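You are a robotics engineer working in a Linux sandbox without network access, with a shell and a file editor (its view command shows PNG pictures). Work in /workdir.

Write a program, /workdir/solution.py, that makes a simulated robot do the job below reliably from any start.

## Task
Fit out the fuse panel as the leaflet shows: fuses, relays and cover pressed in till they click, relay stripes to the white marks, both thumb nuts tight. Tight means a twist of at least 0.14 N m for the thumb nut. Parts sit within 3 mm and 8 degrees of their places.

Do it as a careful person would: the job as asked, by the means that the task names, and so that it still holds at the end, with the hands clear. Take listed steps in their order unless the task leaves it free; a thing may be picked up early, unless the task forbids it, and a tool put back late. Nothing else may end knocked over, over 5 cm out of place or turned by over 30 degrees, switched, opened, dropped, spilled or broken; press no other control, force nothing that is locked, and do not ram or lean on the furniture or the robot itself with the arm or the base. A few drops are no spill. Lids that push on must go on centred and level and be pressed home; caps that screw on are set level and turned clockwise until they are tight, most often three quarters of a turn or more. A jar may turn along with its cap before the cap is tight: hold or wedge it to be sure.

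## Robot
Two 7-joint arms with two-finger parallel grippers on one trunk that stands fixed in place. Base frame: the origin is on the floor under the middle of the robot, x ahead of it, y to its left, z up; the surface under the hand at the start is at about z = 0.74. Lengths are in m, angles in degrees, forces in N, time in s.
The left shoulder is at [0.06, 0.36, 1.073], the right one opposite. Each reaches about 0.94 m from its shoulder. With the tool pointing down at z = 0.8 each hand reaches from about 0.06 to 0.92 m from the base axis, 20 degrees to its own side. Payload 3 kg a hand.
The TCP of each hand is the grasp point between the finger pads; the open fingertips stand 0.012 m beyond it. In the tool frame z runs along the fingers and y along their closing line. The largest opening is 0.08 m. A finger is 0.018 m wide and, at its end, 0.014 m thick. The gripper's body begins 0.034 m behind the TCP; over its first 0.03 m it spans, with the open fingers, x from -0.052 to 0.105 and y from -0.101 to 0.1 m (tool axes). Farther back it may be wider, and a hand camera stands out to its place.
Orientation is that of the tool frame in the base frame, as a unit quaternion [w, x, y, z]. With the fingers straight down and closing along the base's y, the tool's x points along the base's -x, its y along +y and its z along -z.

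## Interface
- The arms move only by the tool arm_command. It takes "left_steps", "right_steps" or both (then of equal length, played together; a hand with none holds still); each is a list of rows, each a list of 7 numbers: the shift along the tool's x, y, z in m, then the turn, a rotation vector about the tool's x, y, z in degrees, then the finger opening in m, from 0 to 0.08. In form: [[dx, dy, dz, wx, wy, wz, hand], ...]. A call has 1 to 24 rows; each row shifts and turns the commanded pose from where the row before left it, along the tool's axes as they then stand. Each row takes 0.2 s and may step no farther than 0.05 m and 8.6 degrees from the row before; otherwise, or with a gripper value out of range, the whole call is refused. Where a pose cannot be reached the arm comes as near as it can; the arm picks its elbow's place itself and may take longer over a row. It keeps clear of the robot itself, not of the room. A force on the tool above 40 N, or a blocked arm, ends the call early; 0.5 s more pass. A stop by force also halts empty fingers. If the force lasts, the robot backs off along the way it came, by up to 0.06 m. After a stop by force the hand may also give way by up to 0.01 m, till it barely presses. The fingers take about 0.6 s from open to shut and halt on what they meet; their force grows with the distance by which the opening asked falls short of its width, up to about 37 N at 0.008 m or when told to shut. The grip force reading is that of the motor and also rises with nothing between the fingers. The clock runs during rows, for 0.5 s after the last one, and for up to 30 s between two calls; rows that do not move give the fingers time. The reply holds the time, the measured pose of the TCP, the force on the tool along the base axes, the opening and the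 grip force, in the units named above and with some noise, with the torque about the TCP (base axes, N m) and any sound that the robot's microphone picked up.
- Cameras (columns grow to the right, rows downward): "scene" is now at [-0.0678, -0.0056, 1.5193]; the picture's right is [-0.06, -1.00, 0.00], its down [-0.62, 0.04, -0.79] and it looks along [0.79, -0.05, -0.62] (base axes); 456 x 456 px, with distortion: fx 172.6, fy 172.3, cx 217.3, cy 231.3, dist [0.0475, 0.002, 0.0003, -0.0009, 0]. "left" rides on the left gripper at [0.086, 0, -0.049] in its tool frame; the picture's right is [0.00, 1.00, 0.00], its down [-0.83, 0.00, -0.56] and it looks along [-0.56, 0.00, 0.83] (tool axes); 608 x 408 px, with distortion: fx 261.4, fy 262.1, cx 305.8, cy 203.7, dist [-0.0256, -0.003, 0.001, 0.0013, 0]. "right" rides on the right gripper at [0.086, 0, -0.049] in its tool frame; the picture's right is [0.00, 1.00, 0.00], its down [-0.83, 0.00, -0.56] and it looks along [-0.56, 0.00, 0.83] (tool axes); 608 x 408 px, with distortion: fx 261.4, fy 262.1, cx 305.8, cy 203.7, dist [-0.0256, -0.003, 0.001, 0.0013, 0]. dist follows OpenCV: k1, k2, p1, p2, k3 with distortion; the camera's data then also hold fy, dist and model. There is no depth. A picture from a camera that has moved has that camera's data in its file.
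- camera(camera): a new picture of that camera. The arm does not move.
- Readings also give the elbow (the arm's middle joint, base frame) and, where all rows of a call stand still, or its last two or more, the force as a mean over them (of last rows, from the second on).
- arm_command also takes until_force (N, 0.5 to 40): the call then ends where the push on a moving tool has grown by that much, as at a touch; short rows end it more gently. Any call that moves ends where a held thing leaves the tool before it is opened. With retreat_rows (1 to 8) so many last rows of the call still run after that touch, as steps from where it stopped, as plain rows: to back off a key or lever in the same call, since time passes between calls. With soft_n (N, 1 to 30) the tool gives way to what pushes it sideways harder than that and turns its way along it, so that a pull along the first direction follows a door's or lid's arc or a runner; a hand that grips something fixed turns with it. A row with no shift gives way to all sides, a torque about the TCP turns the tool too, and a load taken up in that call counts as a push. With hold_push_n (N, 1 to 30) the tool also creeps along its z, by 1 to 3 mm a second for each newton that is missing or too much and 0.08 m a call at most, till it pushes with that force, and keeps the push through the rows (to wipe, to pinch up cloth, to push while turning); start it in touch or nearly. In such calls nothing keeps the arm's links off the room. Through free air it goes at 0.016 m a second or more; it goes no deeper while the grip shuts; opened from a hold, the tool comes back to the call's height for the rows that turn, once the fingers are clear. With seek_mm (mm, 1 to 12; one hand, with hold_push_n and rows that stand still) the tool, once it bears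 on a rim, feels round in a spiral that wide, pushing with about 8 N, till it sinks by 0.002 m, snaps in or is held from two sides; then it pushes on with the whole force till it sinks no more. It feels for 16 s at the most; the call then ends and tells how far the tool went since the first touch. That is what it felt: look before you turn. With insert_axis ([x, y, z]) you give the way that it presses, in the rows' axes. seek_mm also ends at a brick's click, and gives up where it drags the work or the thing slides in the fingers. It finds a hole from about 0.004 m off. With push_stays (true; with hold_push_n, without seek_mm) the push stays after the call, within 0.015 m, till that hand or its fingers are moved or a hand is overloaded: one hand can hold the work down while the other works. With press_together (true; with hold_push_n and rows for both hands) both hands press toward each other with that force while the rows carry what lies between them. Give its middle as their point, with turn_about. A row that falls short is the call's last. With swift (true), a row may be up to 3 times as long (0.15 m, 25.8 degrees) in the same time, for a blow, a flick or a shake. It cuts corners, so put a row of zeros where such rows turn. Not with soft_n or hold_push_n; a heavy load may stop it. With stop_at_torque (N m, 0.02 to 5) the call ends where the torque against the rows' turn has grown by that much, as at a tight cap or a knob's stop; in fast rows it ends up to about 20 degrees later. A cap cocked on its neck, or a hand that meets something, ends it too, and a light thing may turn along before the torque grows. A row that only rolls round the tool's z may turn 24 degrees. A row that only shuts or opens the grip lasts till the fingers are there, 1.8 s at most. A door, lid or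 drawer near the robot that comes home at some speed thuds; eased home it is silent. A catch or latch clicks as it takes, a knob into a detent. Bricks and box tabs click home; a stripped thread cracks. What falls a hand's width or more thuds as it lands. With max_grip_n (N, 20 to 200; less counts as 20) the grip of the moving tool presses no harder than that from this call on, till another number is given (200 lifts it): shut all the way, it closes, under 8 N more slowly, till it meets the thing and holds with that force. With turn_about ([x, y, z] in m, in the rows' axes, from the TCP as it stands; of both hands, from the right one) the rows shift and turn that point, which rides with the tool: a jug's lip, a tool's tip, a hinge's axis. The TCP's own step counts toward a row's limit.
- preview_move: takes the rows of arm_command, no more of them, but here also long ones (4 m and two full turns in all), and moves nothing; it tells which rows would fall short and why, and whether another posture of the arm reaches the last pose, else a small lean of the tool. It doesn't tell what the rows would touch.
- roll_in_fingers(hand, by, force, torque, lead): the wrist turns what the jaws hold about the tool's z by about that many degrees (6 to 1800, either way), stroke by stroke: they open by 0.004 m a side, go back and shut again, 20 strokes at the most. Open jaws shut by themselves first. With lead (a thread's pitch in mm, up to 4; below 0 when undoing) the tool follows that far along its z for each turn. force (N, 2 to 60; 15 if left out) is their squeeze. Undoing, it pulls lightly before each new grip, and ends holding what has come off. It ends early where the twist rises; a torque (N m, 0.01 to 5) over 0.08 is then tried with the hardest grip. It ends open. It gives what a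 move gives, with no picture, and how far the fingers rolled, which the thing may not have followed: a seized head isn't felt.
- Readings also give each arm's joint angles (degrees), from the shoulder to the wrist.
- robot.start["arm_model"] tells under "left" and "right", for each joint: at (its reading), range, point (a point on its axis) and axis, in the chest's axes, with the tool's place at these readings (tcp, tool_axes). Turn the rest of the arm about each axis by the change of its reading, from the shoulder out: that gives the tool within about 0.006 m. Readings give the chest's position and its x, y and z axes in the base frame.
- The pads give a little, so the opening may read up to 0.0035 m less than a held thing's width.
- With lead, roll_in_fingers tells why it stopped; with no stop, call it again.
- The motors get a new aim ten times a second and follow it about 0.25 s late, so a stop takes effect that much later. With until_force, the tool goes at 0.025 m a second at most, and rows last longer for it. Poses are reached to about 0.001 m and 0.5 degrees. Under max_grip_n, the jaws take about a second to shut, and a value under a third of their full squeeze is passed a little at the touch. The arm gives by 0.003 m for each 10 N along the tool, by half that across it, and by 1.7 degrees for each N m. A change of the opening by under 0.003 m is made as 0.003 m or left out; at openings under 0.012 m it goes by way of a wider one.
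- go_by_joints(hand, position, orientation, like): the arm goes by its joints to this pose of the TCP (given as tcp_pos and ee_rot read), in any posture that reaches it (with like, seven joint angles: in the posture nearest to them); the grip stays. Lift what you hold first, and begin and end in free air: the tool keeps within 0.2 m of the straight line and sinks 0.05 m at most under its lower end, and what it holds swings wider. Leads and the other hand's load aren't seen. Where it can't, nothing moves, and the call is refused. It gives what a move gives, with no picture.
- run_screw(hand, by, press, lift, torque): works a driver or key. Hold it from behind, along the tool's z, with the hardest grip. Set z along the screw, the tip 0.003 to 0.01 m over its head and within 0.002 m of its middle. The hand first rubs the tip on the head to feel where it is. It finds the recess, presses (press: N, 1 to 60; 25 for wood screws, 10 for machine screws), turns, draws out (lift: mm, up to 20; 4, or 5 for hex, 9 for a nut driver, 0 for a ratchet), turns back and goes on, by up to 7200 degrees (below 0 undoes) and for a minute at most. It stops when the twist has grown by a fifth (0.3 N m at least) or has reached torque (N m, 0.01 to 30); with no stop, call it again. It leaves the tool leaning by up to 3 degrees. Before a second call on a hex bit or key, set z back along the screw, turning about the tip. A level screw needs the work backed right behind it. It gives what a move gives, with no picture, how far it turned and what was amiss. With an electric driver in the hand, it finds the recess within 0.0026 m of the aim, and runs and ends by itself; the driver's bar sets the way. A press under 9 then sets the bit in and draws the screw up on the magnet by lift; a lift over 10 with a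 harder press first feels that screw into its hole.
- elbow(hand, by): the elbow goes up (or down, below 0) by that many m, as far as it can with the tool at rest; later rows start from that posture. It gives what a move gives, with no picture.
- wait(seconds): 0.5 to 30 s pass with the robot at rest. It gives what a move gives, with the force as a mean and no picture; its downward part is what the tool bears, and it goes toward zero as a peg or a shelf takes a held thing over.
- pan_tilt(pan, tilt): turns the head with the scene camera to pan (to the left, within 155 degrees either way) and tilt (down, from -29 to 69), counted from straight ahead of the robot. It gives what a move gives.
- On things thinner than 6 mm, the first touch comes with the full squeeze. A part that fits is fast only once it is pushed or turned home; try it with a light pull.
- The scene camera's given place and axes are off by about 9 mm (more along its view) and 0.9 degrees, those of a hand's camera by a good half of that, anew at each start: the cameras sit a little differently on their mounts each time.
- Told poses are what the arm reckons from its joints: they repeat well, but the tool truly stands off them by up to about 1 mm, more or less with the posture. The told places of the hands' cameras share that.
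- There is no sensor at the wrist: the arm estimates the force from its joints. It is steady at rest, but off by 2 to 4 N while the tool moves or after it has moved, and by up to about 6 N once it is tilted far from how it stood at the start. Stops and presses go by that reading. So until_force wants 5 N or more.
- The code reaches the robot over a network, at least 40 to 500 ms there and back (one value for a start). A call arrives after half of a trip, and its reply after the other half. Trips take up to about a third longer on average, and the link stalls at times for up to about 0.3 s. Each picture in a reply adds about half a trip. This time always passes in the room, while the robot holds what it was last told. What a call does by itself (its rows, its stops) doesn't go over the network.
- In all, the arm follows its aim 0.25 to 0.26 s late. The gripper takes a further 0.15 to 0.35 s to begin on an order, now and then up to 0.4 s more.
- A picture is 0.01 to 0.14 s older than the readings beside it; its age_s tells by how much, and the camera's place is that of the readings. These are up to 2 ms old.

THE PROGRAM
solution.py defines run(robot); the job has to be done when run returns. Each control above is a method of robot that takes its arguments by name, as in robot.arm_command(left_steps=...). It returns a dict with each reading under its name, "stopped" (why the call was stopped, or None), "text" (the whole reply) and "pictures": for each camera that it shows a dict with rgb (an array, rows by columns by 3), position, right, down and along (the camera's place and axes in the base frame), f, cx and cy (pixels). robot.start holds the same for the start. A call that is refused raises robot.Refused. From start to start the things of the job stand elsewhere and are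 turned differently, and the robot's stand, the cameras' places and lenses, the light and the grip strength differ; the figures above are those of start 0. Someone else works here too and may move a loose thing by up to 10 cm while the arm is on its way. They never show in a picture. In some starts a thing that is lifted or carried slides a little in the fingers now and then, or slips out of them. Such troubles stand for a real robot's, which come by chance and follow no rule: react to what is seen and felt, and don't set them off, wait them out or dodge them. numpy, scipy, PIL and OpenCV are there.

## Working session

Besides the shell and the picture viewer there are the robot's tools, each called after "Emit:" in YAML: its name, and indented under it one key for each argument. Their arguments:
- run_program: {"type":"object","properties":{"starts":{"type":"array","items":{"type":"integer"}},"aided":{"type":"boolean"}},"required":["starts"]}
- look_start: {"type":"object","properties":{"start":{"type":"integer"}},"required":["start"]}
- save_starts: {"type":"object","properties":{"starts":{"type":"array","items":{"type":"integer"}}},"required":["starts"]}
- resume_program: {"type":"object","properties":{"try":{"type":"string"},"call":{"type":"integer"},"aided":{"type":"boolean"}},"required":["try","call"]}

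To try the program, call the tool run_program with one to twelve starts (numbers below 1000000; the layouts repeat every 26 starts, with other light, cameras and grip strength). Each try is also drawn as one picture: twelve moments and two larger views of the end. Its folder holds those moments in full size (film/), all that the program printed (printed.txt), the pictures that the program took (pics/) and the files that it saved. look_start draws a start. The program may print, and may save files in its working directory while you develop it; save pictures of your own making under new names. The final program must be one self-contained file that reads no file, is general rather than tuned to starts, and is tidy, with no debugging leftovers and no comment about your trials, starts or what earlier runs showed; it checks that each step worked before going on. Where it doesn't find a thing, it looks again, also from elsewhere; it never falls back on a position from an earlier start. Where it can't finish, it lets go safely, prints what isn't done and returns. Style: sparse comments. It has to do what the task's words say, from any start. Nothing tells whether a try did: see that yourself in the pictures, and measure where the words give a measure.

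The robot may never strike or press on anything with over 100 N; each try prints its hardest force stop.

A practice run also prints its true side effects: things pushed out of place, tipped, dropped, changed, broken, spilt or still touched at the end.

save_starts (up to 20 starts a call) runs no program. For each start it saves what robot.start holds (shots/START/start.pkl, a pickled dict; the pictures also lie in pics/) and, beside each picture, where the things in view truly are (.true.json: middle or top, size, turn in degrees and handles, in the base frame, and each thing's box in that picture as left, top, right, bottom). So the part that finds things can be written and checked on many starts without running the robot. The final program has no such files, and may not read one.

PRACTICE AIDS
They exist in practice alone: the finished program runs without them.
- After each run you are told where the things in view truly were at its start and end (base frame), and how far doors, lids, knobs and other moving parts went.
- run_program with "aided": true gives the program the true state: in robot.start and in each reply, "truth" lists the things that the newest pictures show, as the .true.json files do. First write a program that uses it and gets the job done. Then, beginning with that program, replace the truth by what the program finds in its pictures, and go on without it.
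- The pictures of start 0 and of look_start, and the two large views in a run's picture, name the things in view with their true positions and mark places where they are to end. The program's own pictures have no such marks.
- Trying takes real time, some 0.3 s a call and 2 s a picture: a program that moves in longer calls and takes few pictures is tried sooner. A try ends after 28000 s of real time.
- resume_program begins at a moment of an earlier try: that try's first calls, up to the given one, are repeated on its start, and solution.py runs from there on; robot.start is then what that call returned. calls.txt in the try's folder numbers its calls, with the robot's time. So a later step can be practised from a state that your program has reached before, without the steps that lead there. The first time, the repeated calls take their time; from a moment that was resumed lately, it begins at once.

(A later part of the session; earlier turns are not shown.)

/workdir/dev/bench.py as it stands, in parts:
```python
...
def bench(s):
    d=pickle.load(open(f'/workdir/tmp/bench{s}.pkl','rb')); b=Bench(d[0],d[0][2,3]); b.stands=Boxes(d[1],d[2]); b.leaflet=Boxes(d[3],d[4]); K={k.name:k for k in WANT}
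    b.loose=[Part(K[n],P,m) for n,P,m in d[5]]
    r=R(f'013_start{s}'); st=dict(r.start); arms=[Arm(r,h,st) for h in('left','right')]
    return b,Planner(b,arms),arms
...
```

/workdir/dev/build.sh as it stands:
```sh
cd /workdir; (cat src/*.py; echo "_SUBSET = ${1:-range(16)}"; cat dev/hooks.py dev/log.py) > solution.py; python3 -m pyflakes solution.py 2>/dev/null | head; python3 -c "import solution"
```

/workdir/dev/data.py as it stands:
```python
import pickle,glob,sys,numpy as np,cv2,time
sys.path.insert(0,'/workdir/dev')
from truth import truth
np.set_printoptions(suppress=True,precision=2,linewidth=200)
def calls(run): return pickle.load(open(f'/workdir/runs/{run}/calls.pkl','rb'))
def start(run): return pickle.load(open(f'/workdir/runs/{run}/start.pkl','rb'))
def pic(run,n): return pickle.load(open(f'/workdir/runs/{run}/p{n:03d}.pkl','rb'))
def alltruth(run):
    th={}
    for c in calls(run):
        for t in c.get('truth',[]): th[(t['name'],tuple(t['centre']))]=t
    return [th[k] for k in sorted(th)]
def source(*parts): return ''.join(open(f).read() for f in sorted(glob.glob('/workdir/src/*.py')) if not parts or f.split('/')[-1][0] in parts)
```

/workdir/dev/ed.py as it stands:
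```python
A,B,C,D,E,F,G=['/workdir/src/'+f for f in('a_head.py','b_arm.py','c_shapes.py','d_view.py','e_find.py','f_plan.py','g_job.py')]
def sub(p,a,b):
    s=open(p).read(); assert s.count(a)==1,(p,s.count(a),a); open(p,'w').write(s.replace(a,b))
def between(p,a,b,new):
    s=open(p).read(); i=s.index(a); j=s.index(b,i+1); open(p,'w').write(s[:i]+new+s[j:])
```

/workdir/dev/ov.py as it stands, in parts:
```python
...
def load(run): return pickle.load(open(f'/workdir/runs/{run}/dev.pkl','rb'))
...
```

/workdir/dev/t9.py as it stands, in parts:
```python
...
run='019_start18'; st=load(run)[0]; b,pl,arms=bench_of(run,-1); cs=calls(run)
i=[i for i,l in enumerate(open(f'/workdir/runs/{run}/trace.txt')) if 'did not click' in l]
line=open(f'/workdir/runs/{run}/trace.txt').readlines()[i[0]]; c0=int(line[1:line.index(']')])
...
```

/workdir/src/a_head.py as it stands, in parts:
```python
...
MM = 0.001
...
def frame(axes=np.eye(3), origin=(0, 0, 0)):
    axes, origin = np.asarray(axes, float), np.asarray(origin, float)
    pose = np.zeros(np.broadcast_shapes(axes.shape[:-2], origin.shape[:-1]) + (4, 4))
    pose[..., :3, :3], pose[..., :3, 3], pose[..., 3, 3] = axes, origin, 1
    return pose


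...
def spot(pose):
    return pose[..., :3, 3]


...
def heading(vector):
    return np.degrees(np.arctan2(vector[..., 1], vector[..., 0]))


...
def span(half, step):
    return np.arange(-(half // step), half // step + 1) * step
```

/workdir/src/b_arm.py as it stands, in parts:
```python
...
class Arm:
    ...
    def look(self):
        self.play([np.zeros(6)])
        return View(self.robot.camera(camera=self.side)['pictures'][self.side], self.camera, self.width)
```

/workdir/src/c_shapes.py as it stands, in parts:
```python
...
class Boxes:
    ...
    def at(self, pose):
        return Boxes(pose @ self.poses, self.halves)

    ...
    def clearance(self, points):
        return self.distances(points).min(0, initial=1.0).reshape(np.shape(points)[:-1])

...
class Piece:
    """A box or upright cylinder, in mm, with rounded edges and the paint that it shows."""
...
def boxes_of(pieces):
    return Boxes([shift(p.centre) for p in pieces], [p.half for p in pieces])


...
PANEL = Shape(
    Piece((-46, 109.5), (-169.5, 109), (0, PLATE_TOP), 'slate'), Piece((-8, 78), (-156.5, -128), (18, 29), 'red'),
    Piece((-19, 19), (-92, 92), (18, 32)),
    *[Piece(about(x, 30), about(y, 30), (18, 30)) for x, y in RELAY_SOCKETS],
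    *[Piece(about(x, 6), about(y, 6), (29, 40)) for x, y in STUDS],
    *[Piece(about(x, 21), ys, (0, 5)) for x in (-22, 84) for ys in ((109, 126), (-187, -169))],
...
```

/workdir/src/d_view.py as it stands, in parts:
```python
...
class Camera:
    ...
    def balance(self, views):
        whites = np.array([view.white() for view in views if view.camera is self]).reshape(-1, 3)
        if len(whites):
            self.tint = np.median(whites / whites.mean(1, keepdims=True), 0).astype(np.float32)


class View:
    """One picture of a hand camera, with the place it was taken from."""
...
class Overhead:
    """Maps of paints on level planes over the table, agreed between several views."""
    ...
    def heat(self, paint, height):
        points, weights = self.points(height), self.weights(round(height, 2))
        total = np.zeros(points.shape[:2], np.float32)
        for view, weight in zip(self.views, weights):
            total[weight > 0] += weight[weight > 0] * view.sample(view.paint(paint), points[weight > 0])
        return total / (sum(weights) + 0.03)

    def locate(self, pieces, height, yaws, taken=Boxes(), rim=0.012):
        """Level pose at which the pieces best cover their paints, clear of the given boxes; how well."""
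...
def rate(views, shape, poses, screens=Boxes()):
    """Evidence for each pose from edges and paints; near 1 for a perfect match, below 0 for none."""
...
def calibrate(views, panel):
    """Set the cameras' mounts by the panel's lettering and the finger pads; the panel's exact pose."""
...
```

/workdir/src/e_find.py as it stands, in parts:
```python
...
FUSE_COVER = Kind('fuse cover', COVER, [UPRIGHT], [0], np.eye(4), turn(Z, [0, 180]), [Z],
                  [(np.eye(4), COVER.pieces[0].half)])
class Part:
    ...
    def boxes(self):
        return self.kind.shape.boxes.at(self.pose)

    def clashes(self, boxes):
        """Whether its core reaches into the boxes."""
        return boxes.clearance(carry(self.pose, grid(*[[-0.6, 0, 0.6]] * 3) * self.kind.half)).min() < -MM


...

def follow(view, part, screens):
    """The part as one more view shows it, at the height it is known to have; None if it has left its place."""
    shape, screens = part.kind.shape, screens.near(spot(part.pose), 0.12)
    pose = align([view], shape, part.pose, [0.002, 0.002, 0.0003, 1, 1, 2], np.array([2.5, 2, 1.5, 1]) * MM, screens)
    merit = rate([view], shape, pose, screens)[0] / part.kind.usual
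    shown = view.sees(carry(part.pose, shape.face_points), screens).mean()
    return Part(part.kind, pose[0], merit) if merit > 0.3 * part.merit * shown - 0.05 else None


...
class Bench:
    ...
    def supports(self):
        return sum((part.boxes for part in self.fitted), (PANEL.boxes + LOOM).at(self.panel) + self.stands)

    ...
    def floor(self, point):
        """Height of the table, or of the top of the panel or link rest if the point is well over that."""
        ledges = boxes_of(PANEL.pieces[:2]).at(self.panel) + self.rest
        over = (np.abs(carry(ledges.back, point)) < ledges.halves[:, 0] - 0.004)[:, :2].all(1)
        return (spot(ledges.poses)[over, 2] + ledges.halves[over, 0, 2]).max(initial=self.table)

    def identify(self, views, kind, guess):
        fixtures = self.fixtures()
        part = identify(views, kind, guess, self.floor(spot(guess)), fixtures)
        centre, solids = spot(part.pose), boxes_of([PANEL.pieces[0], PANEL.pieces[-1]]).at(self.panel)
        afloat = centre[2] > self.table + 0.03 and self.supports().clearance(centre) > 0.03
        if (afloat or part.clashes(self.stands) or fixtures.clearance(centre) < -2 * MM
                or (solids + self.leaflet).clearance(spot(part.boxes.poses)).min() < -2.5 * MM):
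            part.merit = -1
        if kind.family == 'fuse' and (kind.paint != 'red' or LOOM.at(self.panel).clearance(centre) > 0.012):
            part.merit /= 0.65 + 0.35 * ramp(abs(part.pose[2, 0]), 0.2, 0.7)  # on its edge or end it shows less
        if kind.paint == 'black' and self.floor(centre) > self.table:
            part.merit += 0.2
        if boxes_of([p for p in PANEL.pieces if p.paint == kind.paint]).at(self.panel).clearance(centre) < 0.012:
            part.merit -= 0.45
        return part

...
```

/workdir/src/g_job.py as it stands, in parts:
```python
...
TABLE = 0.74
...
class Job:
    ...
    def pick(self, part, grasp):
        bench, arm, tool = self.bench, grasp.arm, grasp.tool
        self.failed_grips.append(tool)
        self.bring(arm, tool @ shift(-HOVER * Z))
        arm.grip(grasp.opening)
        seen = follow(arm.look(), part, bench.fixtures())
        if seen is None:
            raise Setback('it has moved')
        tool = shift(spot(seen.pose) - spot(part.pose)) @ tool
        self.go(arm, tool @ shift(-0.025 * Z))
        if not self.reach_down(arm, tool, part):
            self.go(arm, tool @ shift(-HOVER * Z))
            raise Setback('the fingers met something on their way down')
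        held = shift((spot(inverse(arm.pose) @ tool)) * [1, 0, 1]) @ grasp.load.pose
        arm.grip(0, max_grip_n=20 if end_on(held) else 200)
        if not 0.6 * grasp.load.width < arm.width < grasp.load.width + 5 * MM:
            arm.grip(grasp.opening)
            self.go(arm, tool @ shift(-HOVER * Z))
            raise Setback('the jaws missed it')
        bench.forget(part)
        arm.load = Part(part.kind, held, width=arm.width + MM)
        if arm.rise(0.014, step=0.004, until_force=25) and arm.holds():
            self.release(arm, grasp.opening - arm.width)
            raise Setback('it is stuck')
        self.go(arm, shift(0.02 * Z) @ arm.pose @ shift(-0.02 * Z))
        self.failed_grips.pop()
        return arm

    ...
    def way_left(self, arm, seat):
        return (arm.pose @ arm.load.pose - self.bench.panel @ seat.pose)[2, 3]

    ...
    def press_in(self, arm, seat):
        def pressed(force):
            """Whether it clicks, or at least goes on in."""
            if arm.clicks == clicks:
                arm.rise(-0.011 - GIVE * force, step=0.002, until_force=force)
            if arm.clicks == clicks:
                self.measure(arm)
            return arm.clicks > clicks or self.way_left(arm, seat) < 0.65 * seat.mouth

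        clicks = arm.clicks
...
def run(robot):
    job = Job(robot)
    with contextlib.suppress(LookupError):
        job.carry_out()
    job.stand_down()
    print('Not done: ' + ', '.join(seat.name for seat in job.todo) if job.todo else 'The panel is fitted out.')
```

```bash
cd /workdir/dev; cat > /tmp/e1.py <<'EOF'
from ed import *
between(E,"    def identify(self, views, kind, guess):","        if kind.family == 'fuse' and (kind.paint",'''    def handicap(self, part):
        """The merit that a black or clear part loses by lying on the dark panel."""
        loss = {'black': 0.2, 'glass': 0.6 * bool(self.fitted)}.get(part.kind.paint, 0)
        return loss * (self.floor(spot(part.pose)) > self.table)

    def identify(self, views, kind, guess):
        fixtures = self.fixtures()
        part = identify(views, kind, guess, self.floor(spot(guess)), fixtures)
        centre, solids = spot(part.pose), boxes_of([PANEL.pieces[0], PANEL.pieces[-1]]).at(self.panel)
        afloat = centre[2] > self.table + 0.03 and self.supports().clearance(centre) > 0.03
        buried = kind is not FUSE_COVER and fixtures.clearance(centre) < -2 * MM
        if (afloat or buried or part.clashes(self.stands)
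                or (solids + self.leaflet).clearance(spot(part.boxes.poses)).min() < -2.5 * MM):
            part.merit = -1
''')
sub(E,'''        if kind.paint == 'black' and self.floor(centre) > self.table:
            part.merit += 0.2
''','''        part.merit += self.handicap(part)
''')
sub(E,"def follow(view, part, screens):","def follow(view, part, screens, handicap):")
sub(E,"    merit = rate([view], shape, pose, screens)[0] / part.kind.usual\n","    merit = rate([view], shape, pose, screens)[0] / part.kind.usual + handicap\n")
sub(G,"follow(arm.look(), part, bench.fixtures())","follow(arm.look(), part, bench.fixtures(), bench.handicap(part))")
sub(G,'''            return arm.clicks > clicks or self.way_left(arm, seat) < 0.65 * seat.mouth
''','''            return arm.clicks > clicks or self.way_left(arm, seat) < 0.65 * seat.mouth
''')
EOF
python3 /tmp/e1.py; cd ..; sh dev/build.sh; grep -n "follow(" dev/*.py | head
```

```text
Traceback (most recent call last):
  File "/tmp/e1.py", line 1, in <module>
    from ed import *
ModuleNotFoundError: No module named 'ed'
```

```bash
cd /workdir/dev; PYTHONPATH=. python3 /tmp/e1.py; cd ..; sh dev/build.sh; grep -n "handicap" solution.py | head
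```

```text
984:def follow(view, part, screens, handicap):
988:    merit = rate([view], shape, pose, screens)[0] / part.kind.usual + handicap
1056:    def handicap(self, part):
1072:        part.merit += self.handicap(part)
1656:        seen = follow(arm.look(), part, bench.fixtures(), bench.handicap(part))
```

Emit:
run_program:
  starts: [12,2,19,23,13,17,18,22,14,15,16,1]
  aided: true

```text
start 12: the simulator could not run this start; take another

start 2: the program did not end by itself; ended at 62 s after 42 calls; force stops 0; side effects: none; picture: runs/021_start2/film.png
truly, at the start (base frame, m): copper link middle [0.584, -0.275, 0.755], turned 2.0 degrees; green fuse middle [0.426, 0.223, 0.744], turned 34.0 degrees; yellow fuse middle [0.759, 0.058, 0.748], turned 68.0 degrees; orange fuse middle [0.755, 0.267, 0.744], turned -53.0 degrees; yellow fuse middle [0.832, 0.253, 0.744], turned -2.0 degrees; blue fuse middle [0.599, 0.161, 0.747], turned 99.0 degrees; green fuse middle [0.756, 0.113, 0.744], turned 97.0 degrees; red fuse middle [0.5, 0.102, 0.744], turned -155.0 degrees; yellow fuse middle [0.497, 0.19, 0.744], turned -51.0 degrees; black relay middle [0.51, -0.172, 0.753], turned -68.0 degrees; blue relay middle [0.676, -0.422, 0.753], turned -81.0 degrees; black relay middle [0.785, -0.049, 0.759], turned -8.0 degrees; brown relay middle [0.512, 0.015, 0.753], turned -5.0 degrees; thumb nut middle [0.436, -0.309, 0.746], turned 34.0 degrees; thumb nut middle [0.47, -0.062, 0.746], turned -56.0 degrees; fuse cover middle [0.932, 0.332, 0.76], turned 163.0 degrees
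truly, at the end (base frame, m): copper link middle [0.584, -0.275, 0.755], turned 2.0 degrees; green fuse middle [0.426, 0.223, 0.744], turned 34.0 degrees; yellow fuse middle [0.759, 0.058, 0.748], turned 68.0 degrees; orange fuse middle [0.755, 0.267, 0.744], turned -53.0 degrees; yellow fuse middle [0.832, 0.253, 0.744], turned -2.0 degrees; blue fuse middle [0.599, 0.161, 0.747], turned 99.0 degrees; green fuse middle [0.756, 0.113, 0.744], turned 97.0 degrees; red fuse middle [0.5, 0.102, 0.744], turned -155.0 degrees; yellow fuse middle [0.497, 0.19, 0.744], turned -51.0 degrees; black relay middle [0.51, -0.172, 0.753], turned -68.0 degrees; blue relay middle [0.676, -0.422, 0.753], turned -81.0 degrees; black relay middle [0.785, -0.049, 0.759], turned -8.0 degrees; brown relay middle [0.512, 0.015, 0.753], turned -5.0 degrees; thumb nut middle [0.436, -0.309, 0.746], turned 34.0 degrees; thumb nut middle [0.47, -0.062, 0.746], turned -56.0 degrees; fuse cover middle [0.932, 0.332, 0.76], turned 163.0 degrees

start 19: the simulator could not run this start; take another

start 23: the simulator could not run this start; take another

start 13: the simulator could not run this start; take another

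start 17: the program ran to its end; ended at 2102 s after 1029 calls; force stops 1, the hardest at 40 N; side effects: none; picture: runs/021_start17/film.png
truly, at the start (base frame, m): copper link middle [0.592, -0.203, 0.755], turned 1.0 degrees; green fuse middle [0.894, 0.304, 0.744], turned -157.0 degrees; yellow fuse middle [0.685, 0.229, 0.744], turned 118.0 degrees; orange fuse middle [0.452, 0.177, 0.744], turned -96.0 degrees; yellow fuse middle [0.616, 0.216, 0.745], turned 80.0 degrees; blue fuse middle [0.538, 0.073, 0.744], turned -103.0 degrees; green fuse middle [0.47, 0.073, 0.744], turned 123.0 degrees; red fuse middle [0.753, 0.196, 0.75], turned -44.0 degrees; yellow fuse middle [0.721, 0.481, 0.744], turned 77.0 degrees; black relay middle [0.543, -0.391, 0.753], turned -78.0 degrees; blue relay middle [0.459, -0.096, 0.753], turned -55.0 degrees; black relay middle [0.51, -0.255, 0.753], turned 130.0 degrees; brown relay middle [0.742, -0.146, 0.753], turned -5.0 degrees; thumb nut middle [0.695, -0.443, 0.746], turned -168.0 degrees; thumb nut middle [0.426, -0.227, 0.746], turned -122.0 degrees; fuse cover middle [0.76, 0.34, 0.76], turned -90.0 degrees
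truly, at the end (base frame, m): copper link middle [0.665, -0.066, 0.77], turned -90.0 degrees; green fuse middle [0.631, 0.042, 0.779], turned -90.0 degrees; yellow fuse middle [0.631, 0.086, 0.779], turned 90.0 degrees; yellow fuse middle [0.631, -0.002, 0.779], turned 90.0 degrees; blue fuse middle [0.631, 0.064, 0.779], turned 90.0 degrees; red fuse middle [0.631, 0.02, 0.779], turned 90.0 degrees; black relay middle [0.708, 0.153, 0.779], turned -90.0 degrees; blue relay middle [0.708, 0.103, 0.778], turned -90.0 degrees; black relay middle [0.708, 0.053, 0.779], turned -90.0 degrees; brown relay middle [0.708, 0.003, 0.778], turned -90.0 degrees; thumb nut middle [0.639, -0.067, 0.778], turned -13.0 degrees; thumb nut middle [0.691, -0.067, 0.778], turned 9.0 degrees; fuse cover middle [0.63, 0.075, 0.781], turned 90.0 degrees; fuse holder middle [0.645, 0.335, 0.749], turned -90.0 degrees; link rest middle [0.592, -0.203, 0.747], turned -89.0 degrees; relay holder middle [0.695, -0.215, 0.748], turned -90.0 degrees
The panel is fitted out.
EV black relay 1@60 pick: the jaws missed it; lay_; lay_; blue fuse 5@501 hand_over: it slipped out of the fingers; lay_; green fuse 6@590 pick: the jaws missed it; lay_; lay_

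start 18: the program ran to its end; ended at 1698 s after 976 calls; force stops 1, the hardest at 40 N; side effects: none; picture: runs/021_start18/film.png
truly, at the start (base frame, m): copper link middle [0.6, -0.134, 0.755], turned -3.0 degrees; green fuse middle [0.48, 0.232, 0.744], turned -78.0 degrees; yellow fuse middle [0.399, 0.197, 0.744], turned 112.0 degrees; orange fuse middle [0.524, 0.451, 0.744], turned -126.0 degrees; yellow fuse middle [0.503, 0.291, 0.744], turned -60.0 degrees; blue fuse middle [0.692, 0.516, 0.744], turned 50.0 degrees; green fuse middle [0.838, 0.126, 0.744], turned 97.0 degrees; red fuse middle [0.763, 0.302, 0.744], turned 180.0 degrees; yellow fuse middle [0.643, 0.281, 0.744], turned 122.0 degrees; black relay middle [0.843, -0.153, 0.753], turned 88.0 degrees; blue relay middle [0.821, -0.053, 0.753], turned -94.0 degrees; black relay middle [0.425, -0.084, 0.753], turned -128.0 degrees; brown relay middle [0.519, 0.076, 0.753], turned 180.0 degrees; thumb nut middle [0.783, -0.261, 0.746], turned -9.0 degrees; thumb nut middle [0.843, -0.209, 0.746], turned -149.0 degrees; fuse cover middle [0.854, 0.458, 0.76], turned -58.0 degrees
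truly, at the end (base frame, m): copper link middle [0.665, -0.017, 0.77], turned -91.0 degrees; green fuse middle [0.631, 0.202, 0.779], turned 90.0 degrees; yellow fuse middle [0.631, 0.18, 0.779], turned 90.0 degrees; orange fuse middle [0.631, 0.158, 0.779], turned 90.0 degrees; yellow fuse middle [0.631, 0.136, 0.78], turned 90.0 degrees; blue fuse middle [0.631, 0.114, 0.779], turned 90.0 degrees; green fuse middle [0.631, 0.092, 0.779], turned -90.0 degrees; red fuse middle [0.631, 0.07, 0.779], turned 90.0 degrees; yellow fuse middle [0.631, 0.048, 0.779], turned 90.0 degrees; black relay middle [0.708, 0.102, 0.779], turned -90.0 degrees; blue relay middle [0.708, 0.153, 0.778], turned -90.0 degrees; black relay middle [0.708, 0.203, 0.778], turned -90.0 degrees; brown relay middle [0.707, 0.053, 0.778], turned -90.0 degrees; thumb nut middle [0.639, -0.017, 0.778], turned 152.0 degrees; thumb nut middle [0.691, -0.017, 0.778], turned 27.0 degrees; fuse cover middle [0.63, 0.125, 0.781], turned -90.0 degrees
The panel is fitted out.
EV blue relay 2@95 pick: it has moved; lay_; brown relay 4@234 hand_over: it slipped out of the fingers; lay_; lay_; lay_; lay_

start 22: the simulator could not run this start; take another

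start 14: the program ran to its end; ended at 1837 s after 1106 calls; force stops 0; side effects: none; picture: runs/021_start14/film.png
truly, at the start (base frame, m): copper link middle [0.587, -0.322, 0.755], turned -16.0 degrees; green fuse middle [0.458, 0.167, 0.744], turned 164.0 degrees; yellow fuse middle [0.519, 0.335, 0.744], turned -61.0 degrees; orange fuse middle [0.482, 0.06, 0.744], turned 91.0 degrees; yellow fuse middle [0.55, 0.201, 0.744], turned 32.0 degrees; blue fuse middle [0.688, 0.12, 0.744], turned -100.0 degrees; green fuse middle [0.533, 0.091, 0.744], turned -167.0 degrees; red fuse middle [0.744, 0.33, 0.744], turned -130.0 degrees; yellow fuse middle [0.503, -0.07, 0.744], turned -9.0 degrees; black relay middle [0.765, -0.052, 0.757], turned 175.0 degrees; blue relay middle [0.805, -0.413, 0.753], turned -123.0 degrees; black relay middle [0.787, -0.266, 0.753], turned 51.0 degrees; brown relay middle [0.552, -0.042, 0.753], turned 92.0 degrees; thumb nut middle [0.586, -0.464, 0.746], turned 127.0 degrees; thumb nut middle [0.437, -0.276, 0.746], turned 165.0 degrees; fuse cover middle [0.852, 0.309, 0.76], turned -96.0 degrees
truly, at the end (base frame, m): copper link middle [0.665, -0.166, 0.77], turned -90.0 degrees; green fuse middle [0.631, -0.058, 0.779], turned -90.0 degrees; yellow fuse middle [0.631, -0.014, 0.779], turned 90.0 degrees; orange fuse middle [0.631, 0.008, 0.779], turned 90.0 degrees; yellow fuse middle [0.631, 0.03, 0.779], turned 90.0 degrees; blue fuse middle [0.631, -0.036, 0.779], turned 90.0 degrees; green fuse middle [0.631, 0.052, 0.779], turned 90.0 degrees; red fuse middle [0.631, -0.08, 0.779], turned 90.0 degrees; yellow fuse middle [0.631, -0.102, 0.779], turned 90.0 degrees; black relay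 middle [0.708, 0.052, 0.779], turned -90.0 degrees; blue relay middle [0.708, 0.003, 0.778], turned -90.0 degrees; black relay middle [0.708, -0.047, 0.778], turned -90.0 degrees; brown relay middle [0.708, -0.097, 0.778], turned -90.0 degrees; thumb nut middle [0.639, -0.167, 0.778], turned -66.0 degrees; thumb nut middle [0.691, -0.167, 0.778], turned -29.0 degrees; fuse cover middle [0.63, -0.025, 0.781], turned -90.0 degrees
The panel is fitted out.
EV lay_; lay_; yellow fuse 2@358 press_in: it sits badly in the fingers; lay_; lay_; green fuse 6@597 press_in: it sits badly in the fingers; lay_; red fuse 7@657 pick: it has moved; lay_; main link@798 lay_link: it sits badly in the fingers; lay_; thumb nut 2@951 start_thread: it slipped out of the fingers

start 15: the simulator could not run this start; take another

start 16: the simulator could not run this start; take another

start 1: the simulator could not run this start; take another
```

```bash
cd /workdir/runs; ls -d 021*; for d in 021*; do echo == $d; ls $d | wc -l; tail -2 $d/trace.txt | cut -c1-200; tail -3 $d/printed.txt | cut -c1-300; done; free -g; df -h /workdir | tail -1; du -sh /workdir/runs
```

```text
021_start1
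021_start12
021_start13
021_start14
021_start15
021_start16
021_start17
021_start18
021_start19
021_start2
021_start22
021_start23
== 021_start1
29
[84]   picture 23 right
[84] << calibrate T([645.0, 65.0, 740.0] yaw-175 tilt180) = T([678.2, 70.9, 740.7] yaw-176 tilt180)
== 021_start12
18
 <thumb nut m0.77 [531.2, -301.1, 748.3] z[-0.0, -0.0, -1.0] x[0.38, 0.93, -0.0] w0.0>

== 021_start13
18
 <thumb nut m0.77 [695.4, -180.4, 748.3] z[-0.0, 0.0, -1.0] x[-0.25, 0.97, 0.0] w0.0>

== 021_start14
157
[1089]   go_by_ r 0   t 1836.6 [0.4197, -0.4197, 1.0198] F [2.1, 1.1, -1.4] Mz 0.16 w 0.0796 q [-5, -29, -4, 156, -3, 53, -8] like [-5, -29, -4, 155, -2, 53, -7] 
[1089] real 2641 cpu 122
The panel is fitted out.
EV lay_; lay_; yellow fuse 2@358 press_in: it sits badly in the fingers; lay_; lay_; green fuse 6@597 press_in: it sits badly in the fingers; lay_; red fuse 7@657 pick: it has moved; lay_; main link@798 lay_link: it sits badly in the fingers; lay_; thumb nut 2@951 start_thread: it slipped out of the
== 021_start15
18
 <thumb nut m0.67 [722.6, -123.2, 748.4] z[0.0, 0.0, -1.0] x[-0.63, 0.78, 0.0] w0.0>

== 021_start16
18
 <thumb nut m0.93 [607.9, -196.6, 748.6] z[-0.0, 0.0, -1.0] x[0.99, -0.11, -0.0] w0.0>

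== 021_start17
149
[1012]   go_by_ r 0   t 2101.7 [0.4203, -0.4206, 1.0196] F [1.0, -0.8, 1.3] Mz 0.08 w 0.0799 q [-4, -29, -5, 156, -3, 53, -7] like [-5, -29, -4, 155, -2, 53, -7] 
[1012] real 2804 cpu 149
The panel is fitted out.
EV black relay 1@60 pick: the jaws missed it; lay_; lay_; blue fuse 5@501 hand_over: it slipped out of the fingers; lay_; green fuse 6@590 pick: the jaws missed it; lay_; lay_
== 021_start18
139
[964]   go_by_ r 0   t 1698.0 [0.4197, -0.4197, 1.0197] F [0.0, 0.9, -0.1] Mz -0.17 w 0.08 q [-4, -29, -6, 156, -3, 53, -7] like [-5, -29, -4, 155, -2, 53, -7] 
[964] real 2509 cpu 117
The panel is fitted out.
EV blue relay 2@95 pick: it has moved; lay_; brown relay 4@234 hand_over: it slipped out of the fingers; lay_; lay_; lay_; lay_
== 021_start19
17
[42]   picture 11 right
[42] << calibrate T([610.0, 25.0, 740.0] yaw-178 tilt180) = T([630.3, 25.0, 739.3] yaw180 tilt180)
== 021_start2
20
[42]   picture 11 right
[42] << calibrate T([615.0, 20.0, 740.0] yaw-175 tilt180) = T([629.8, 25.2, 739.8] yaw180 tilt180)
== 021_start22
18
 <thumb nut m0.73 [866.1, -355.8, 748.8] z[0.0, 0.0, -1.0] x[1.0, 0.08, 0.0] w0.0>

== 021_start23
18
 <thumb nut m0.83 [810.3, -13.9, 748.3] z[0.0, -0.0, -1.0] x[0.98, -0.19, 0.0] w0.0>

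               total        used        free      shared  buff/cache   available
Mem:               3           0           3           0           0           3
Swap:              0           0           0
/dev/vda        252G  5.0G   77G   7% /
3.5G	/workdir/runs
```

```bash
cd /workdir/runs; grep -E ">>|<<|!!|REFUSED" 021_start1/trace.txt | cut -c1-250; cd ../dev; cat srv.py; cat dry.py | head -40; python3 - <<'EOF'
import json,glob
for f in sorted(glob.glob('/workdir/shots/1/pics/*.true.json'))[:1]:
    for t in json.load(open(f)):
        print(t if 'panel' in str(t) or 'block' in str(t) else t.get('name') if isinstance(t,dict) else t)
EOF
```

```text
[0] >> survey 
[42] !! SETBACK in calibrate T([650.0, 55.0, 740.0] yaw-172 tilt180) : the cameras could not be calibrated
[42] >> stand_down 
[43] >> survey 
[84] << calibrate T([645.0, 65.0, 740.0] yaw-175 tilt180) = T([678.2, 70.9, 740.7] yaw-176 tilt180)
"""srv.py layouts...: survey regression (stock vs truth), planner scores; caches benches in tmp/sb_N.pkl"""
import os; os.environ['OMP_NUM_THREADS']=os.environ['OPENBLAS_NUM_THREADS']='1'
from dry import *
import calib_test
cv2.setNumThreads(1)
WANT=[s.kind for s in SEATS]
def runof(s): return f'013_start{s}' if s<12 else f'017_start{s}' if s<15 else f'018_start{s}' if s<17 else f'019_start{s}'
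def survey_views(s):
    run=runof(s)
    if s<12:
        old,panel=calib_test.cached(run); cams={}; views=[]
        for o in old:
            if o.n%8<6:
                v=View.__new__(View); v.__dict__.update(o.__dict__); v.maps={}; v.fingers=finger_boxes(v.opening).at(v.tool); views.append(v)
        return views,panel
    states=load(run)[0]; ns=[c['n'] for c in calls(run)[:states[0]['call']] if 'n' in c]
    return [view(run,n,states) for n in ns],states[0]['panel']
def arms_of(s):
    r=R(runof(s)); st=dict(r.start); return [Arm(r,h,st) for h in('left','right')]
def cached_bench(s):
    d=pickle.load(open(f'/workdir/tmp/sb_{s}.pkl','rb')); b=Bench(d[0],d[0][2,3]); b.stands=Boxes(d[1],d[2]); b.rest=Boxes(d[1][-2:],d[2][-2:]); b.leaflet=Boxes(d[3],d[4])
    b.loose=[Part(KINDS[n],P,m) for n,P,m in d[5]]; arms=arms_of(s); return b,Planner(b,arms),arms
def one(s):
    t0=time.time(); views,panel=survey_views(s); b=Bench(panel,panel[2,3]); b.find_stands(views); b.take_stock(views,WANT); T=truth(s); row=[]; used=set()
    pickle.dump((panel,b.stands.poses,b.stands.halves,b.leaflet.poses,b.leaflet.halves,[(p.kind.name,p.pose,p.merit) for p in b.loose]),open(f'/workdir/tmp/sb_{s}.pkl','wb'))
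    for p in b.loose:
        c=[t for t in T if t['name']==p.kind.name]; m=middle(p.kind,p.pose); tt=min(c,key=lambda t:length(t['centre']-m)); d=length(tt['centre']-m)*1e3
        if d<15: used.add(id(tt))
        if d>3.5 or p.merit<.55: row.append(f"{p.kind.name} {np.round(m*1000).astype(int)} m{p.merit:.2f} d{d:.1f}")
    row+=[f"MISSED {t['name']} {t['centre']}" for t in T if id(t) not in used]
    return f"{s}: n{len(b.loose)} {time.time()-t0:.0f}s "+' | '.join(row)
if __name__=='__main__':
    import multiprocessing as mp
    with mp.Pool(2) as p:
        for r in p.imap(one,list(map(int,sys.argv[1:])) or range(26)): print(r,flush=True)
"""dry.py runs...: survey stock vs truth, and planner scores offline"""
from acc import *
class R:
    def __init__(s,run): s.start=start(run)
def bench_of(run,i=0):
    d=load(run)[0][i]; b=Bench(d['panel'],d['panel'][2,3]); b.stands=Boxes(*d['stands']); b.rest=Boxes(b.stands.poses[-2:],b.stands.halves[-2:]); b.leaflet=Boxes(*d['leaflet'])
    b.loose=[Part(KINDS[n],P,m) for n,P,m in d['loose']]; b.fitted=[Part(KINDS[n],P) for n,P in d.get('fitted',[])]
    r=R(run); st=dict(r.start); arms=[Arm(r,h,st) for h in('left','right')]
    for a in arms: a.camera.told,a.camera.mount,a.camera.tint=d['mounts'][a.side]
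    return b,Planner(b,arms),arms
if __name__=='__main__':
  for run in sys.argv[1:]:
    b,pl,arms=bench_of(run); T=truth(int(run.split('start')[1])%26); row=[]; used=set()
    for p in b.loose:
        c=[t for t in T if t['name']==p.kind.name]; m=middle(p.kind,p.pose); tt=min(c,key=lambda t:length(t['centre']-m)); d=length(tt['centre']-m)*1e3
        if d<15: used.add(id(tt))
        seat=[s for s in SEATS if s.kind is p.kind][0]; g=pl.grasp(p,seat); on=g is not None and pl.can_finish(g.arm,g.load,seat)
        if d>3 or p.merit<.7 or not on or g.score<1.5: row.append(f"{p.kind.name} {np.round(m[:2]*100).astype(int)} m{p.merit:.2f} d{d:.1f} "+(f"s{g.score:.1f}{'' if on else ' lay'}" if g else 'NOGRASP'))
    row+=[f"MISSED {t['name']} {t['centre']}" for t in T if id(t) not in used]
    print(run,len(b.loose),' | '.join(row),flush=True)
time_s
things
```

```bash
cd /workdir/dev; cat calib_test.py | head -50; cat ov.py | head -40; cat acc.py | head -20; ls ../runs | tr '\n' ' '
```

```text
import sys; sys.path.insert(0,'/workdir/dev')
from data import *
exec(source('a','c','d'))
def load(run):
    st=start(run); cams={}
    for h in('left','right'):
        w,x,y,z=st[h+'_ee_rot']; cams[h]=Camera(st['pictures'][h],frame(Rotation.from_quat([x,y,z,w]).as_matrix(),st[h+'_tcp_pos']))
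    views=[];state=dict(st)
    for c in calls(run):
        if c['call']=='camera':
            h=c['args']['camera']
            if h!='scene': v=View(pic(run,c['n']),cams[h],state[h+'_grip_width']); v.n=c['n']; v.h=h; views.append(v)
        else: state.update(c)
    for c in cams.values():
        w=np.median([v.white()/v.white().mean() for v in views if v.camera is c],0); c.tint=w.astype('f4')
    return cams,views
def calib(run,verbose=True):
    cams,views=load(run); t=time.time()
    panel,q=Overhead(views,.74,.005).locate(PANEL.pieces[:2],0,span(40,2.5))
    p0=panel
    use=[v for v in views if v.sees(carry(panel,LABEL_SPOTS)).sum()>=6 and v.grain(spot(panel))<1.45*MM]
    for rnd in range(3):
        R=[read_labels(v,panel,match_lettering(v,panel) if rnd==0 else LABEL_SPOTS,PANEL.boxes.at(panel) if rnd else Boxes()) for v in use]
        panel,err=adjust(use,R,panel,.008 if rnd<2 else 1e-4)
        if rnd==1:
            for h,c in cams.items(): c.mount=shift(-pad_offset([v for v in views if v.h==h and v.opening>.07]))@c.mount
        if verbose and rnd!=1: print('  ',[len(r[0]) for r in R],round(err,3),end='')
    if verbose:
        print('\n',run,round(q,2),spot(p0)*1e3,spot(panel)*1e3,round(heading(panel[:3,0]),2),round(time.time()-t,1),end=' ')
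        for c in cams.values(): print(spot(c.mount)*1e3,np.degrees(rotation_vector(inverse(c.told)@c.mount)),end=' ')
        print()
    return cams,views,panel,use,R
if __name__=='__main__':
    for s in range(12): calib(f'013_start{s}')

def cached(run):
    import os
    f=f'/workdir/tmp/cal_{run}.pkl'
    if not os.path.exists(f):
        cams,views,panel,_,_=calib(run,False); pickle.dump(({h:c.mount for h,c in cams.items()},panel),open(f,'wb'))
    cams,views=load(run); m,panel=pickle.load(open(f,'rb'))
    for h in cams: cams[h].mount=m[h]
    return views,panel
"""ov.py run n... : overlay fitted contours on logged views"""
from data import *
exec(source())
KINDS={k.name:k for k in [*FUSES.values(),*RELAYS.values(),THUMB_NUT,MAIN_LINK,FUSE_COVER]}
def load(run): return pickle.load(open(f'/workdir/runs/{run}/dev.pkl','rb'))
class Cam: pass
def view(run,n,states=None):
    states=states or load(run)[0]; cs=calls(run); i=[i for i,c in enumerate(cs) if c.get('n')==n][0]; c=dict(cs[i-1]); c.update(cs[i]); side=c['args']['camera']
    cam=Camera.__new__(Camera); cam.told,cam.mount,cam.tint=states[-1]['mounts'][side]
    v=View(pic(run,n),cam,c[side+'_grip_width']); v.call=c; return v
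def tile(v,kind,poses,size=330,half=None,text=''):
    c=v.project(spot(poses[0])); half=half or (np.linalg.norm(kind.shape.corners,axis=1).max()+.006)/v.grain(spot(poses[0])); s=size/2/half
    M=np.array([[-s,0,size/2+s*c[0]],[0,-s,size/2+s*c[1]]])
    im=cv2.warpAffine((v.rgb[...,::-1]**.75*255).astype('u1'),M,(size,size),flags=cv2.INTER_CUBIC)
    for P,col in zip(poses,[(0,0,255),(0,255,0),(255,255,0)]):
        k,e,p,nn=kind.shape.outline(P[None],spot(v.pose)); p=p[v.sees(p)]
        for u in v.project(p)@M[:,:2].T+M[:,2]: cv2.circle(im,tuple(np.round(u*16).astype(int)),20,col,-1,cv2.LINE_AA,4)
    cv2.putText(im,text,(3,14),0,.45,(255,0,255),1); return im
def sheet(ims,cols=4,out='/workdir/tmp/o.png'):
    while len(ims)%cols: ims.append(np.zeros_like(ims[0]))
    cv2.imwrite(out,np.vstack([np.hstack(ims[i:i+cols]) for i in range(0,len(ims),cols)]))
if __name__=='__main__':
    ims=[]; run=sys.argv[1]
    for a in sys.argv[2:]:
        if ':' in a: run,a=a.split(':')
        states,views=load(run)
        for name,n,cp,op,kn,P,m,prior in views:
            if n==int(a):
                v=view(run,n,states); ims.append(tile(v,KINDS[kn],[P],text=f'{n} {name} {m:.2f}'))
    sheet(ims,min(4,len(ims)))
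"""acc.py runs... : errors of logged fits against the aided truth"""
from ov import *
def middle(kind,P):
    c=kind.shape.corners; return carry(P,(c.min(0)+c.max(0))/2)
def true_at(cs,i,name,p):
    ts=[t for t in cs[i].get('truth',[]) if t['name']==name]
    return min(ts,key=lambda t:np.linalg.norm(np.array(t['centre'])-p)) if ts else None
def records(run):
    states,views=load(run); cs=calls(run); idx={c['n']:i for i,c in enumerate(cs) if 'n' in c}
    for name,n,cp,op,kn,P,m,prior in views:
        k=KINDS[kn]; t=true_at(cs,idx[n],kn,middle(k,P))
        if t: yield dict(run=run,name=name,n=n,cam=cp,kind=k,P=P,m=m,prior=prior,t=t,side=cs[idx[n]]['args']['camera'],tool=cp@inverse(states[-1]['mounts'][cs[idx[n]]['args']['camera']][1]),call=idx[n])
if __name__=='__main__':
  rows=collections.defaultdict(list)
  for run in sys.argv[1:]:
    last=None
    for r in records(run):
        k,P,t=r['kind'],r['P'],r['t']; e=(middle(k,P)-t['centre'])*1e3; tilt=degrees_from(-P[2,2])-t['tilt']
        if r['name']=='find_held':
            T=r['tool']; e0=(middle(k,T@r['prior'])-t['centre'])*1e3; role='give' if r['prior'][2,2]<.7 else 'take' if abs(T[2,2])<.85 else 'seat'
002_start1 004_start0 005_start0 006_start0 006_start26 007_start0 008_start0 009_start0 010_start0 011_start0 012_start0 013_start0 013_start1 013_start10 013_start11 013_start2 013_start3 013_start4 013_start5 013_start6 013_start7 013_start8 013_start9 014_start0 015_start0 016_start0 016_start3 017_start12 017_start13 017_start14 018_start15 018_start16 019_start17 019_start18 019_start19 019_start20 019_start21 019_start22 019_start23 019_start24 019_start25 020_start12 020_start17 020_start2 021_start1 021_start12 021_start13 021_start14 021_start15 021_start16 021_start17 021_start18 021_start19 021_start2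 021_start22 021_start23 
```

View /workdir/shots/1/pics/000_scene.png

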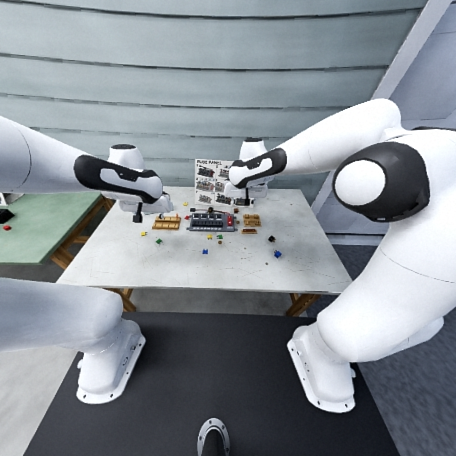

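```bash
cd /workdir/dev; cat > cal2.py <<'EOF'
"""cal2.py runs: coarse panel + calibration on the first survey of logged runs"""
import os; os.environ['OMP_NUM_THREADS']=os.environ['OPENBLAS_NUM_THREADS']='1'
from ov import *
import re,glob
cv2.setNumThreads(1)
def first_views(run,lo=0,hi=12):
    st=start(run); cams={}
    for h in('left','right'):
        w,x,y,z=st[h+'_ee_rot']; cams[h]=Camera(st['pictures'][h],frame(Rotation.from_quat([x,y,z,w]).as_matrix(),st[h+'_tcp_pos']))
    if run.startswith('013'):
        L=[(c['n'],c['args']['camera']) for c in calls(run) if 'n' in c and c['args']['camera']!='scene' and c['n']%8<6]
        L=[l for l in L if l[0]%8<3]+[l for l in L if l[0]%8>=3]
    else: L=[(int(a),b) for a,b in re.findall(r'picture (\d+) (\w+)',open(f'/workdir/runs/{run}/trace.txt').read())][lo:hi]
    return cams,[View(pic(run,n),cams[h],.0799) for n,h in L]
def one(run):
    cams,views=first_views(run)
    for c in cams.values(): c.balance(views[:6])
    p0,q=find_panel(views[:6]) if 'find_panel' in globals() else Overhead(views[:6], TABLE, cell=0.005).locate(PANEL.pieces[:2], 0, span(40, 2.5))
    try: p=calibrate(views,p0); r=f"{np.round(spot(p)*1e3,1)} {heading(p[:3,0]):.1f} off {np.round((spot(p0)-spot(p))[:2]*1e3)} {heading(p0[:3,0]):.1f}"
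    except Setback as e: r=f'{spot(p0)*1e3} {heading(p0[:3,0]):.1f} FAIL {e}'
    return f"{run} q{q:.2f} {r}"
if __name__=='__main__':
    import multiprocessing as mp
    runs=sys.argv[1:] or sorted(os.path.basename(d) for d in glob.glob('/workdir/runs/0*') if re.match(r'0(13|17|18|19|2)',os.path.basename(d)))
    with mp.Pool(2) as p:
        for r in p.imap(one,runs): print(r,flush=True)
EOF
time python3 cal2.py
```

```text
013_start0 q0.43 [629.9 -24.4 739.2] -0.1 off [-15. -11.] 5.0
013_start1 q0.31 [650.  55. 740.] 7.5 FAIL the cameras could not be calibrated
013_start10 q0.39 [679.4  25.7 739.9] -0.0 off [-14.  -6.] 5.0
013_start11 q0.42 [629.2  75.6 740. ] -0.0 off [-9. -6.] 5.0
013_start2 q0.43 [629.8  25.4 739.9] -0.1 off [-15.  -5.] 5.0
013_start3 q0.37 [629.3  25.1 740. ] -0.1 off [ -9. -10.] 5.0
013_start4 q0.45 [629.9 -74.6 739.6] -0.2 off [-15.  -0.] 5.0
013_start5 q0.41 [630.5  25.3 739.8] -0.1 off [-16. -10.] 5.0
013_start6 q0.39 [629.3  75.7 739.1] -0.1 off [-19. -11.] 5.0
013_start7 q0.37 [630.   25.7 739.9] -0.1 off [-25. -11.] 5.0
013_start8 q0.45 [629.6 -24.4 740.1] 0.4 off [-15.  -6.] 5.0
013_start9 q0.43 [629.4  75.4 740.1] 0.1 off [-14.  -5.] 5.0
017_start12 q0.44 [679.7  25.6 739.8] -0.0 off [ 0. -1.] 0.0
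017_start13 q0.40 [629.8  25.3 739.7] 0.0 off [-15.  -5.] 5.0
017_start14 q0.44 [630.3 -25.2 739.8] -0.3 off [-15. -10.] 5.0
018_start15 q0.39 [629.1  75.6 739.9] 0.2 off [-14. -16.] 5.0
018_start16 q0.39 [629.3  25.2 740. ] 0.2 off [-24. -10.] 5.0
019_start17 q0.44 [629.3  75.7 739.8] 0.1 off [-4. -1.] 2.5
019_start18 q0.44 [630.3 125.1 740.3] -0.1 off [15. -0.] -5.0
019_start19 q0.35 [630.4  25.  739.3] -0.1 off [-20.   0.] 2.5
019_start20 q0.34 [630.2 -24.2 739.5] -0.2 off [-20. -11.] 5.0
019_start21 q0.44 [629.8  25.4 739.9] -0.1 off [-10.  -5.] 5.0
019_start22 q0.46 [629.6 -24.8 740.3] -0.1 off [-10.  -0.] 5.0
019_start23 q0.42 [629.8  75.7 739.8] -0.1 off [-20.  -1.] 5.0
019_start24 q0.46 [629.7 -24.1 739.8] -0.2 off [-10.  -6.] 5.0
019_start25 q0.44 [629.4  76.  739.3] 0.0 off [-14.  -6.] 5.0
020_start12 q0.43 [679.7  25.5 739.7] 0.0 off [ 0. -1.] 0.0
020_start17 q0.45 [629.3  75.6 739.7] 0.1 off [-4. -1.] 2.5
020_start2 q0.44 [629.9  25.2 739.8] -0.1 off [-15.  -5.] 5.0
021_start1 q0.32 [650.  55. 740.] 7.5 FAIL the cameras could not be calibrated
021_start12 q0.43 [679.7  25.5 739.8] 0.1 off [ 0. -0.] 0.0
021_start13 q0.38 [629.7  25.3 739.7] 0.1 off [-15.  -5.] 5.0
021_start14 q0.43 [630.4 -25.2 739.8] -0.3 off [-15. -10.] 5.0
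021_start15 q0.40 [629.1  75.5 739.9] 0.4 off [-14. -15.] 5.0
021_start16 q0.39 [629.3  25.3 740. ] 0.2 off [-19. -10.] 5.0
021_start17 q0.43 [629.3  75.7 739.7] 0.0 off [-4. -1.] 2.5
021_start18 q0.43 [630.4 125.4 740.3] -0.3 off [15. -0.] -5.0
021_start19 q0.35 [630.3  25.  739.3] -0.1 off [-20.   0.] 2.5
021_start2 q0.43 [629.8  25.2 739.8] -0.1 off [-15.  -5.] 5.0
021_start22 q0.46 [629.6 -24.7 740.2] -0.2 off [-10.  -0.] 5.0
021_start23 q0.41 [629.7  75.7 739.8] -0.1 off [-20.  -1.] 5.0
real	0m43.162s
user	1m20.742s
sys	0m3.193s
```

```bash
cd /workdir/dev; cat > t10.py <<'EOF'
from cal2 import *
cams,views=first_views('021_start1')
for c in cams.values(): c.balance(views[:6])
o=Overhead(views[:6],TABLE,cell=.003)
ims=[o.heat('slate',.018),o.heat('glossy black',.018),o.heat('black',.018),o.heat('red',.029)]
ims=[np.uint8(np.clip(i[::-1,::-1][20:190,100:290],0,1)*255) for i in ims]
cv2.imwrite('/workdir/tmp/o.png',cv2.resize(np.hstack(ims),None,fx=2,fy=2))
EOF
python3 t10.py
```

```text
(no output)
```

View /workdir/tmp/o.png

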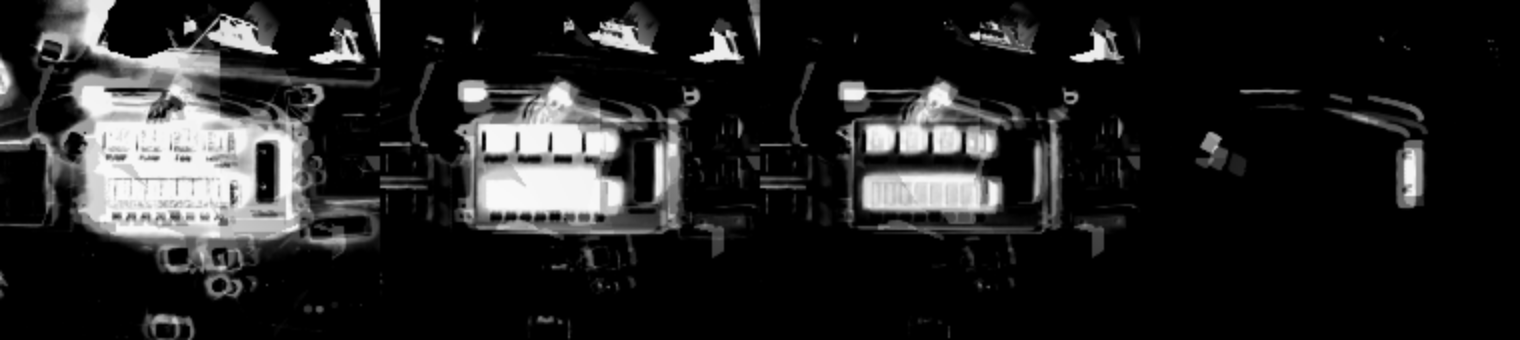

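```bash
cd /workdir/dev; cat > t11.py <<'EOF'
from cal2 import *
def painted(p,paint): p=copy.copy(p); p.paint=paint; return p
V={}
for nm in('black','glossy black'):
    V[nm+' blk']=[PANEL.pieces[1],painted(PANEL.pieces[2],nm)]
    V[nm+' all']=[PANEL.pieces[1]]+[painted(PANEL.pieces[2],nm),Piece((62,92),(-87,93),(18,30),nm)]
def one(run):
    cams,views=first_views(run)
    for c in cams.values(): c.balance(views[:6])
    o=Overhead(views[:6],TABLE,cell=.005); out=[]
    for k,pcs in V.items():
        p,q=o.locate(pcs,0,span(40,2.5)); x,y=spot(p)[:2]*1e3
        out.append([q,(x-630+25)%50-25,(y-25.3+25)%50-25,heading(p[:3,0])])
    return out
import multiprocessing as mp
runs=sorted(os.path.basename(d) for d in glob.glob('/workdir/runs/0*') if re.match(r'0(13|17|18|19|2)',os.path.basename(d)))
with mp.Pool(2) as p: R=np.array(p.map(one,runs))
for i,k in enumerate(V): print(k,R[:,i].min(0).round(2),R[:,i].max(0).round(2),R[:,i].std(0).round(2))
EOF
python3 t11.py
```

```text
black blk [  0.37 -20.   -15.3   -2.5 ] [ 0.52 10.   -0.3   5.  ] [0.04 5.07 4.33 2.04]
black all [  0.33 -15.   -15.3    0.  ] [ 0.46 -5.    4.7   5.  ] [0.04 3.36 4.81 1.3 ]
glossy black blk [  0.34 -20.   -15.3   -5.  ] [ 0.5 10.  -0.3  5. ] [0.04 5.19 4.53 2.28]
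glossy black all [  0.27 -20.   -10.3   -5.  ] [ 0.42 15.    4.7   5.  ] [0.04 8.23 3.99 2.46]
```

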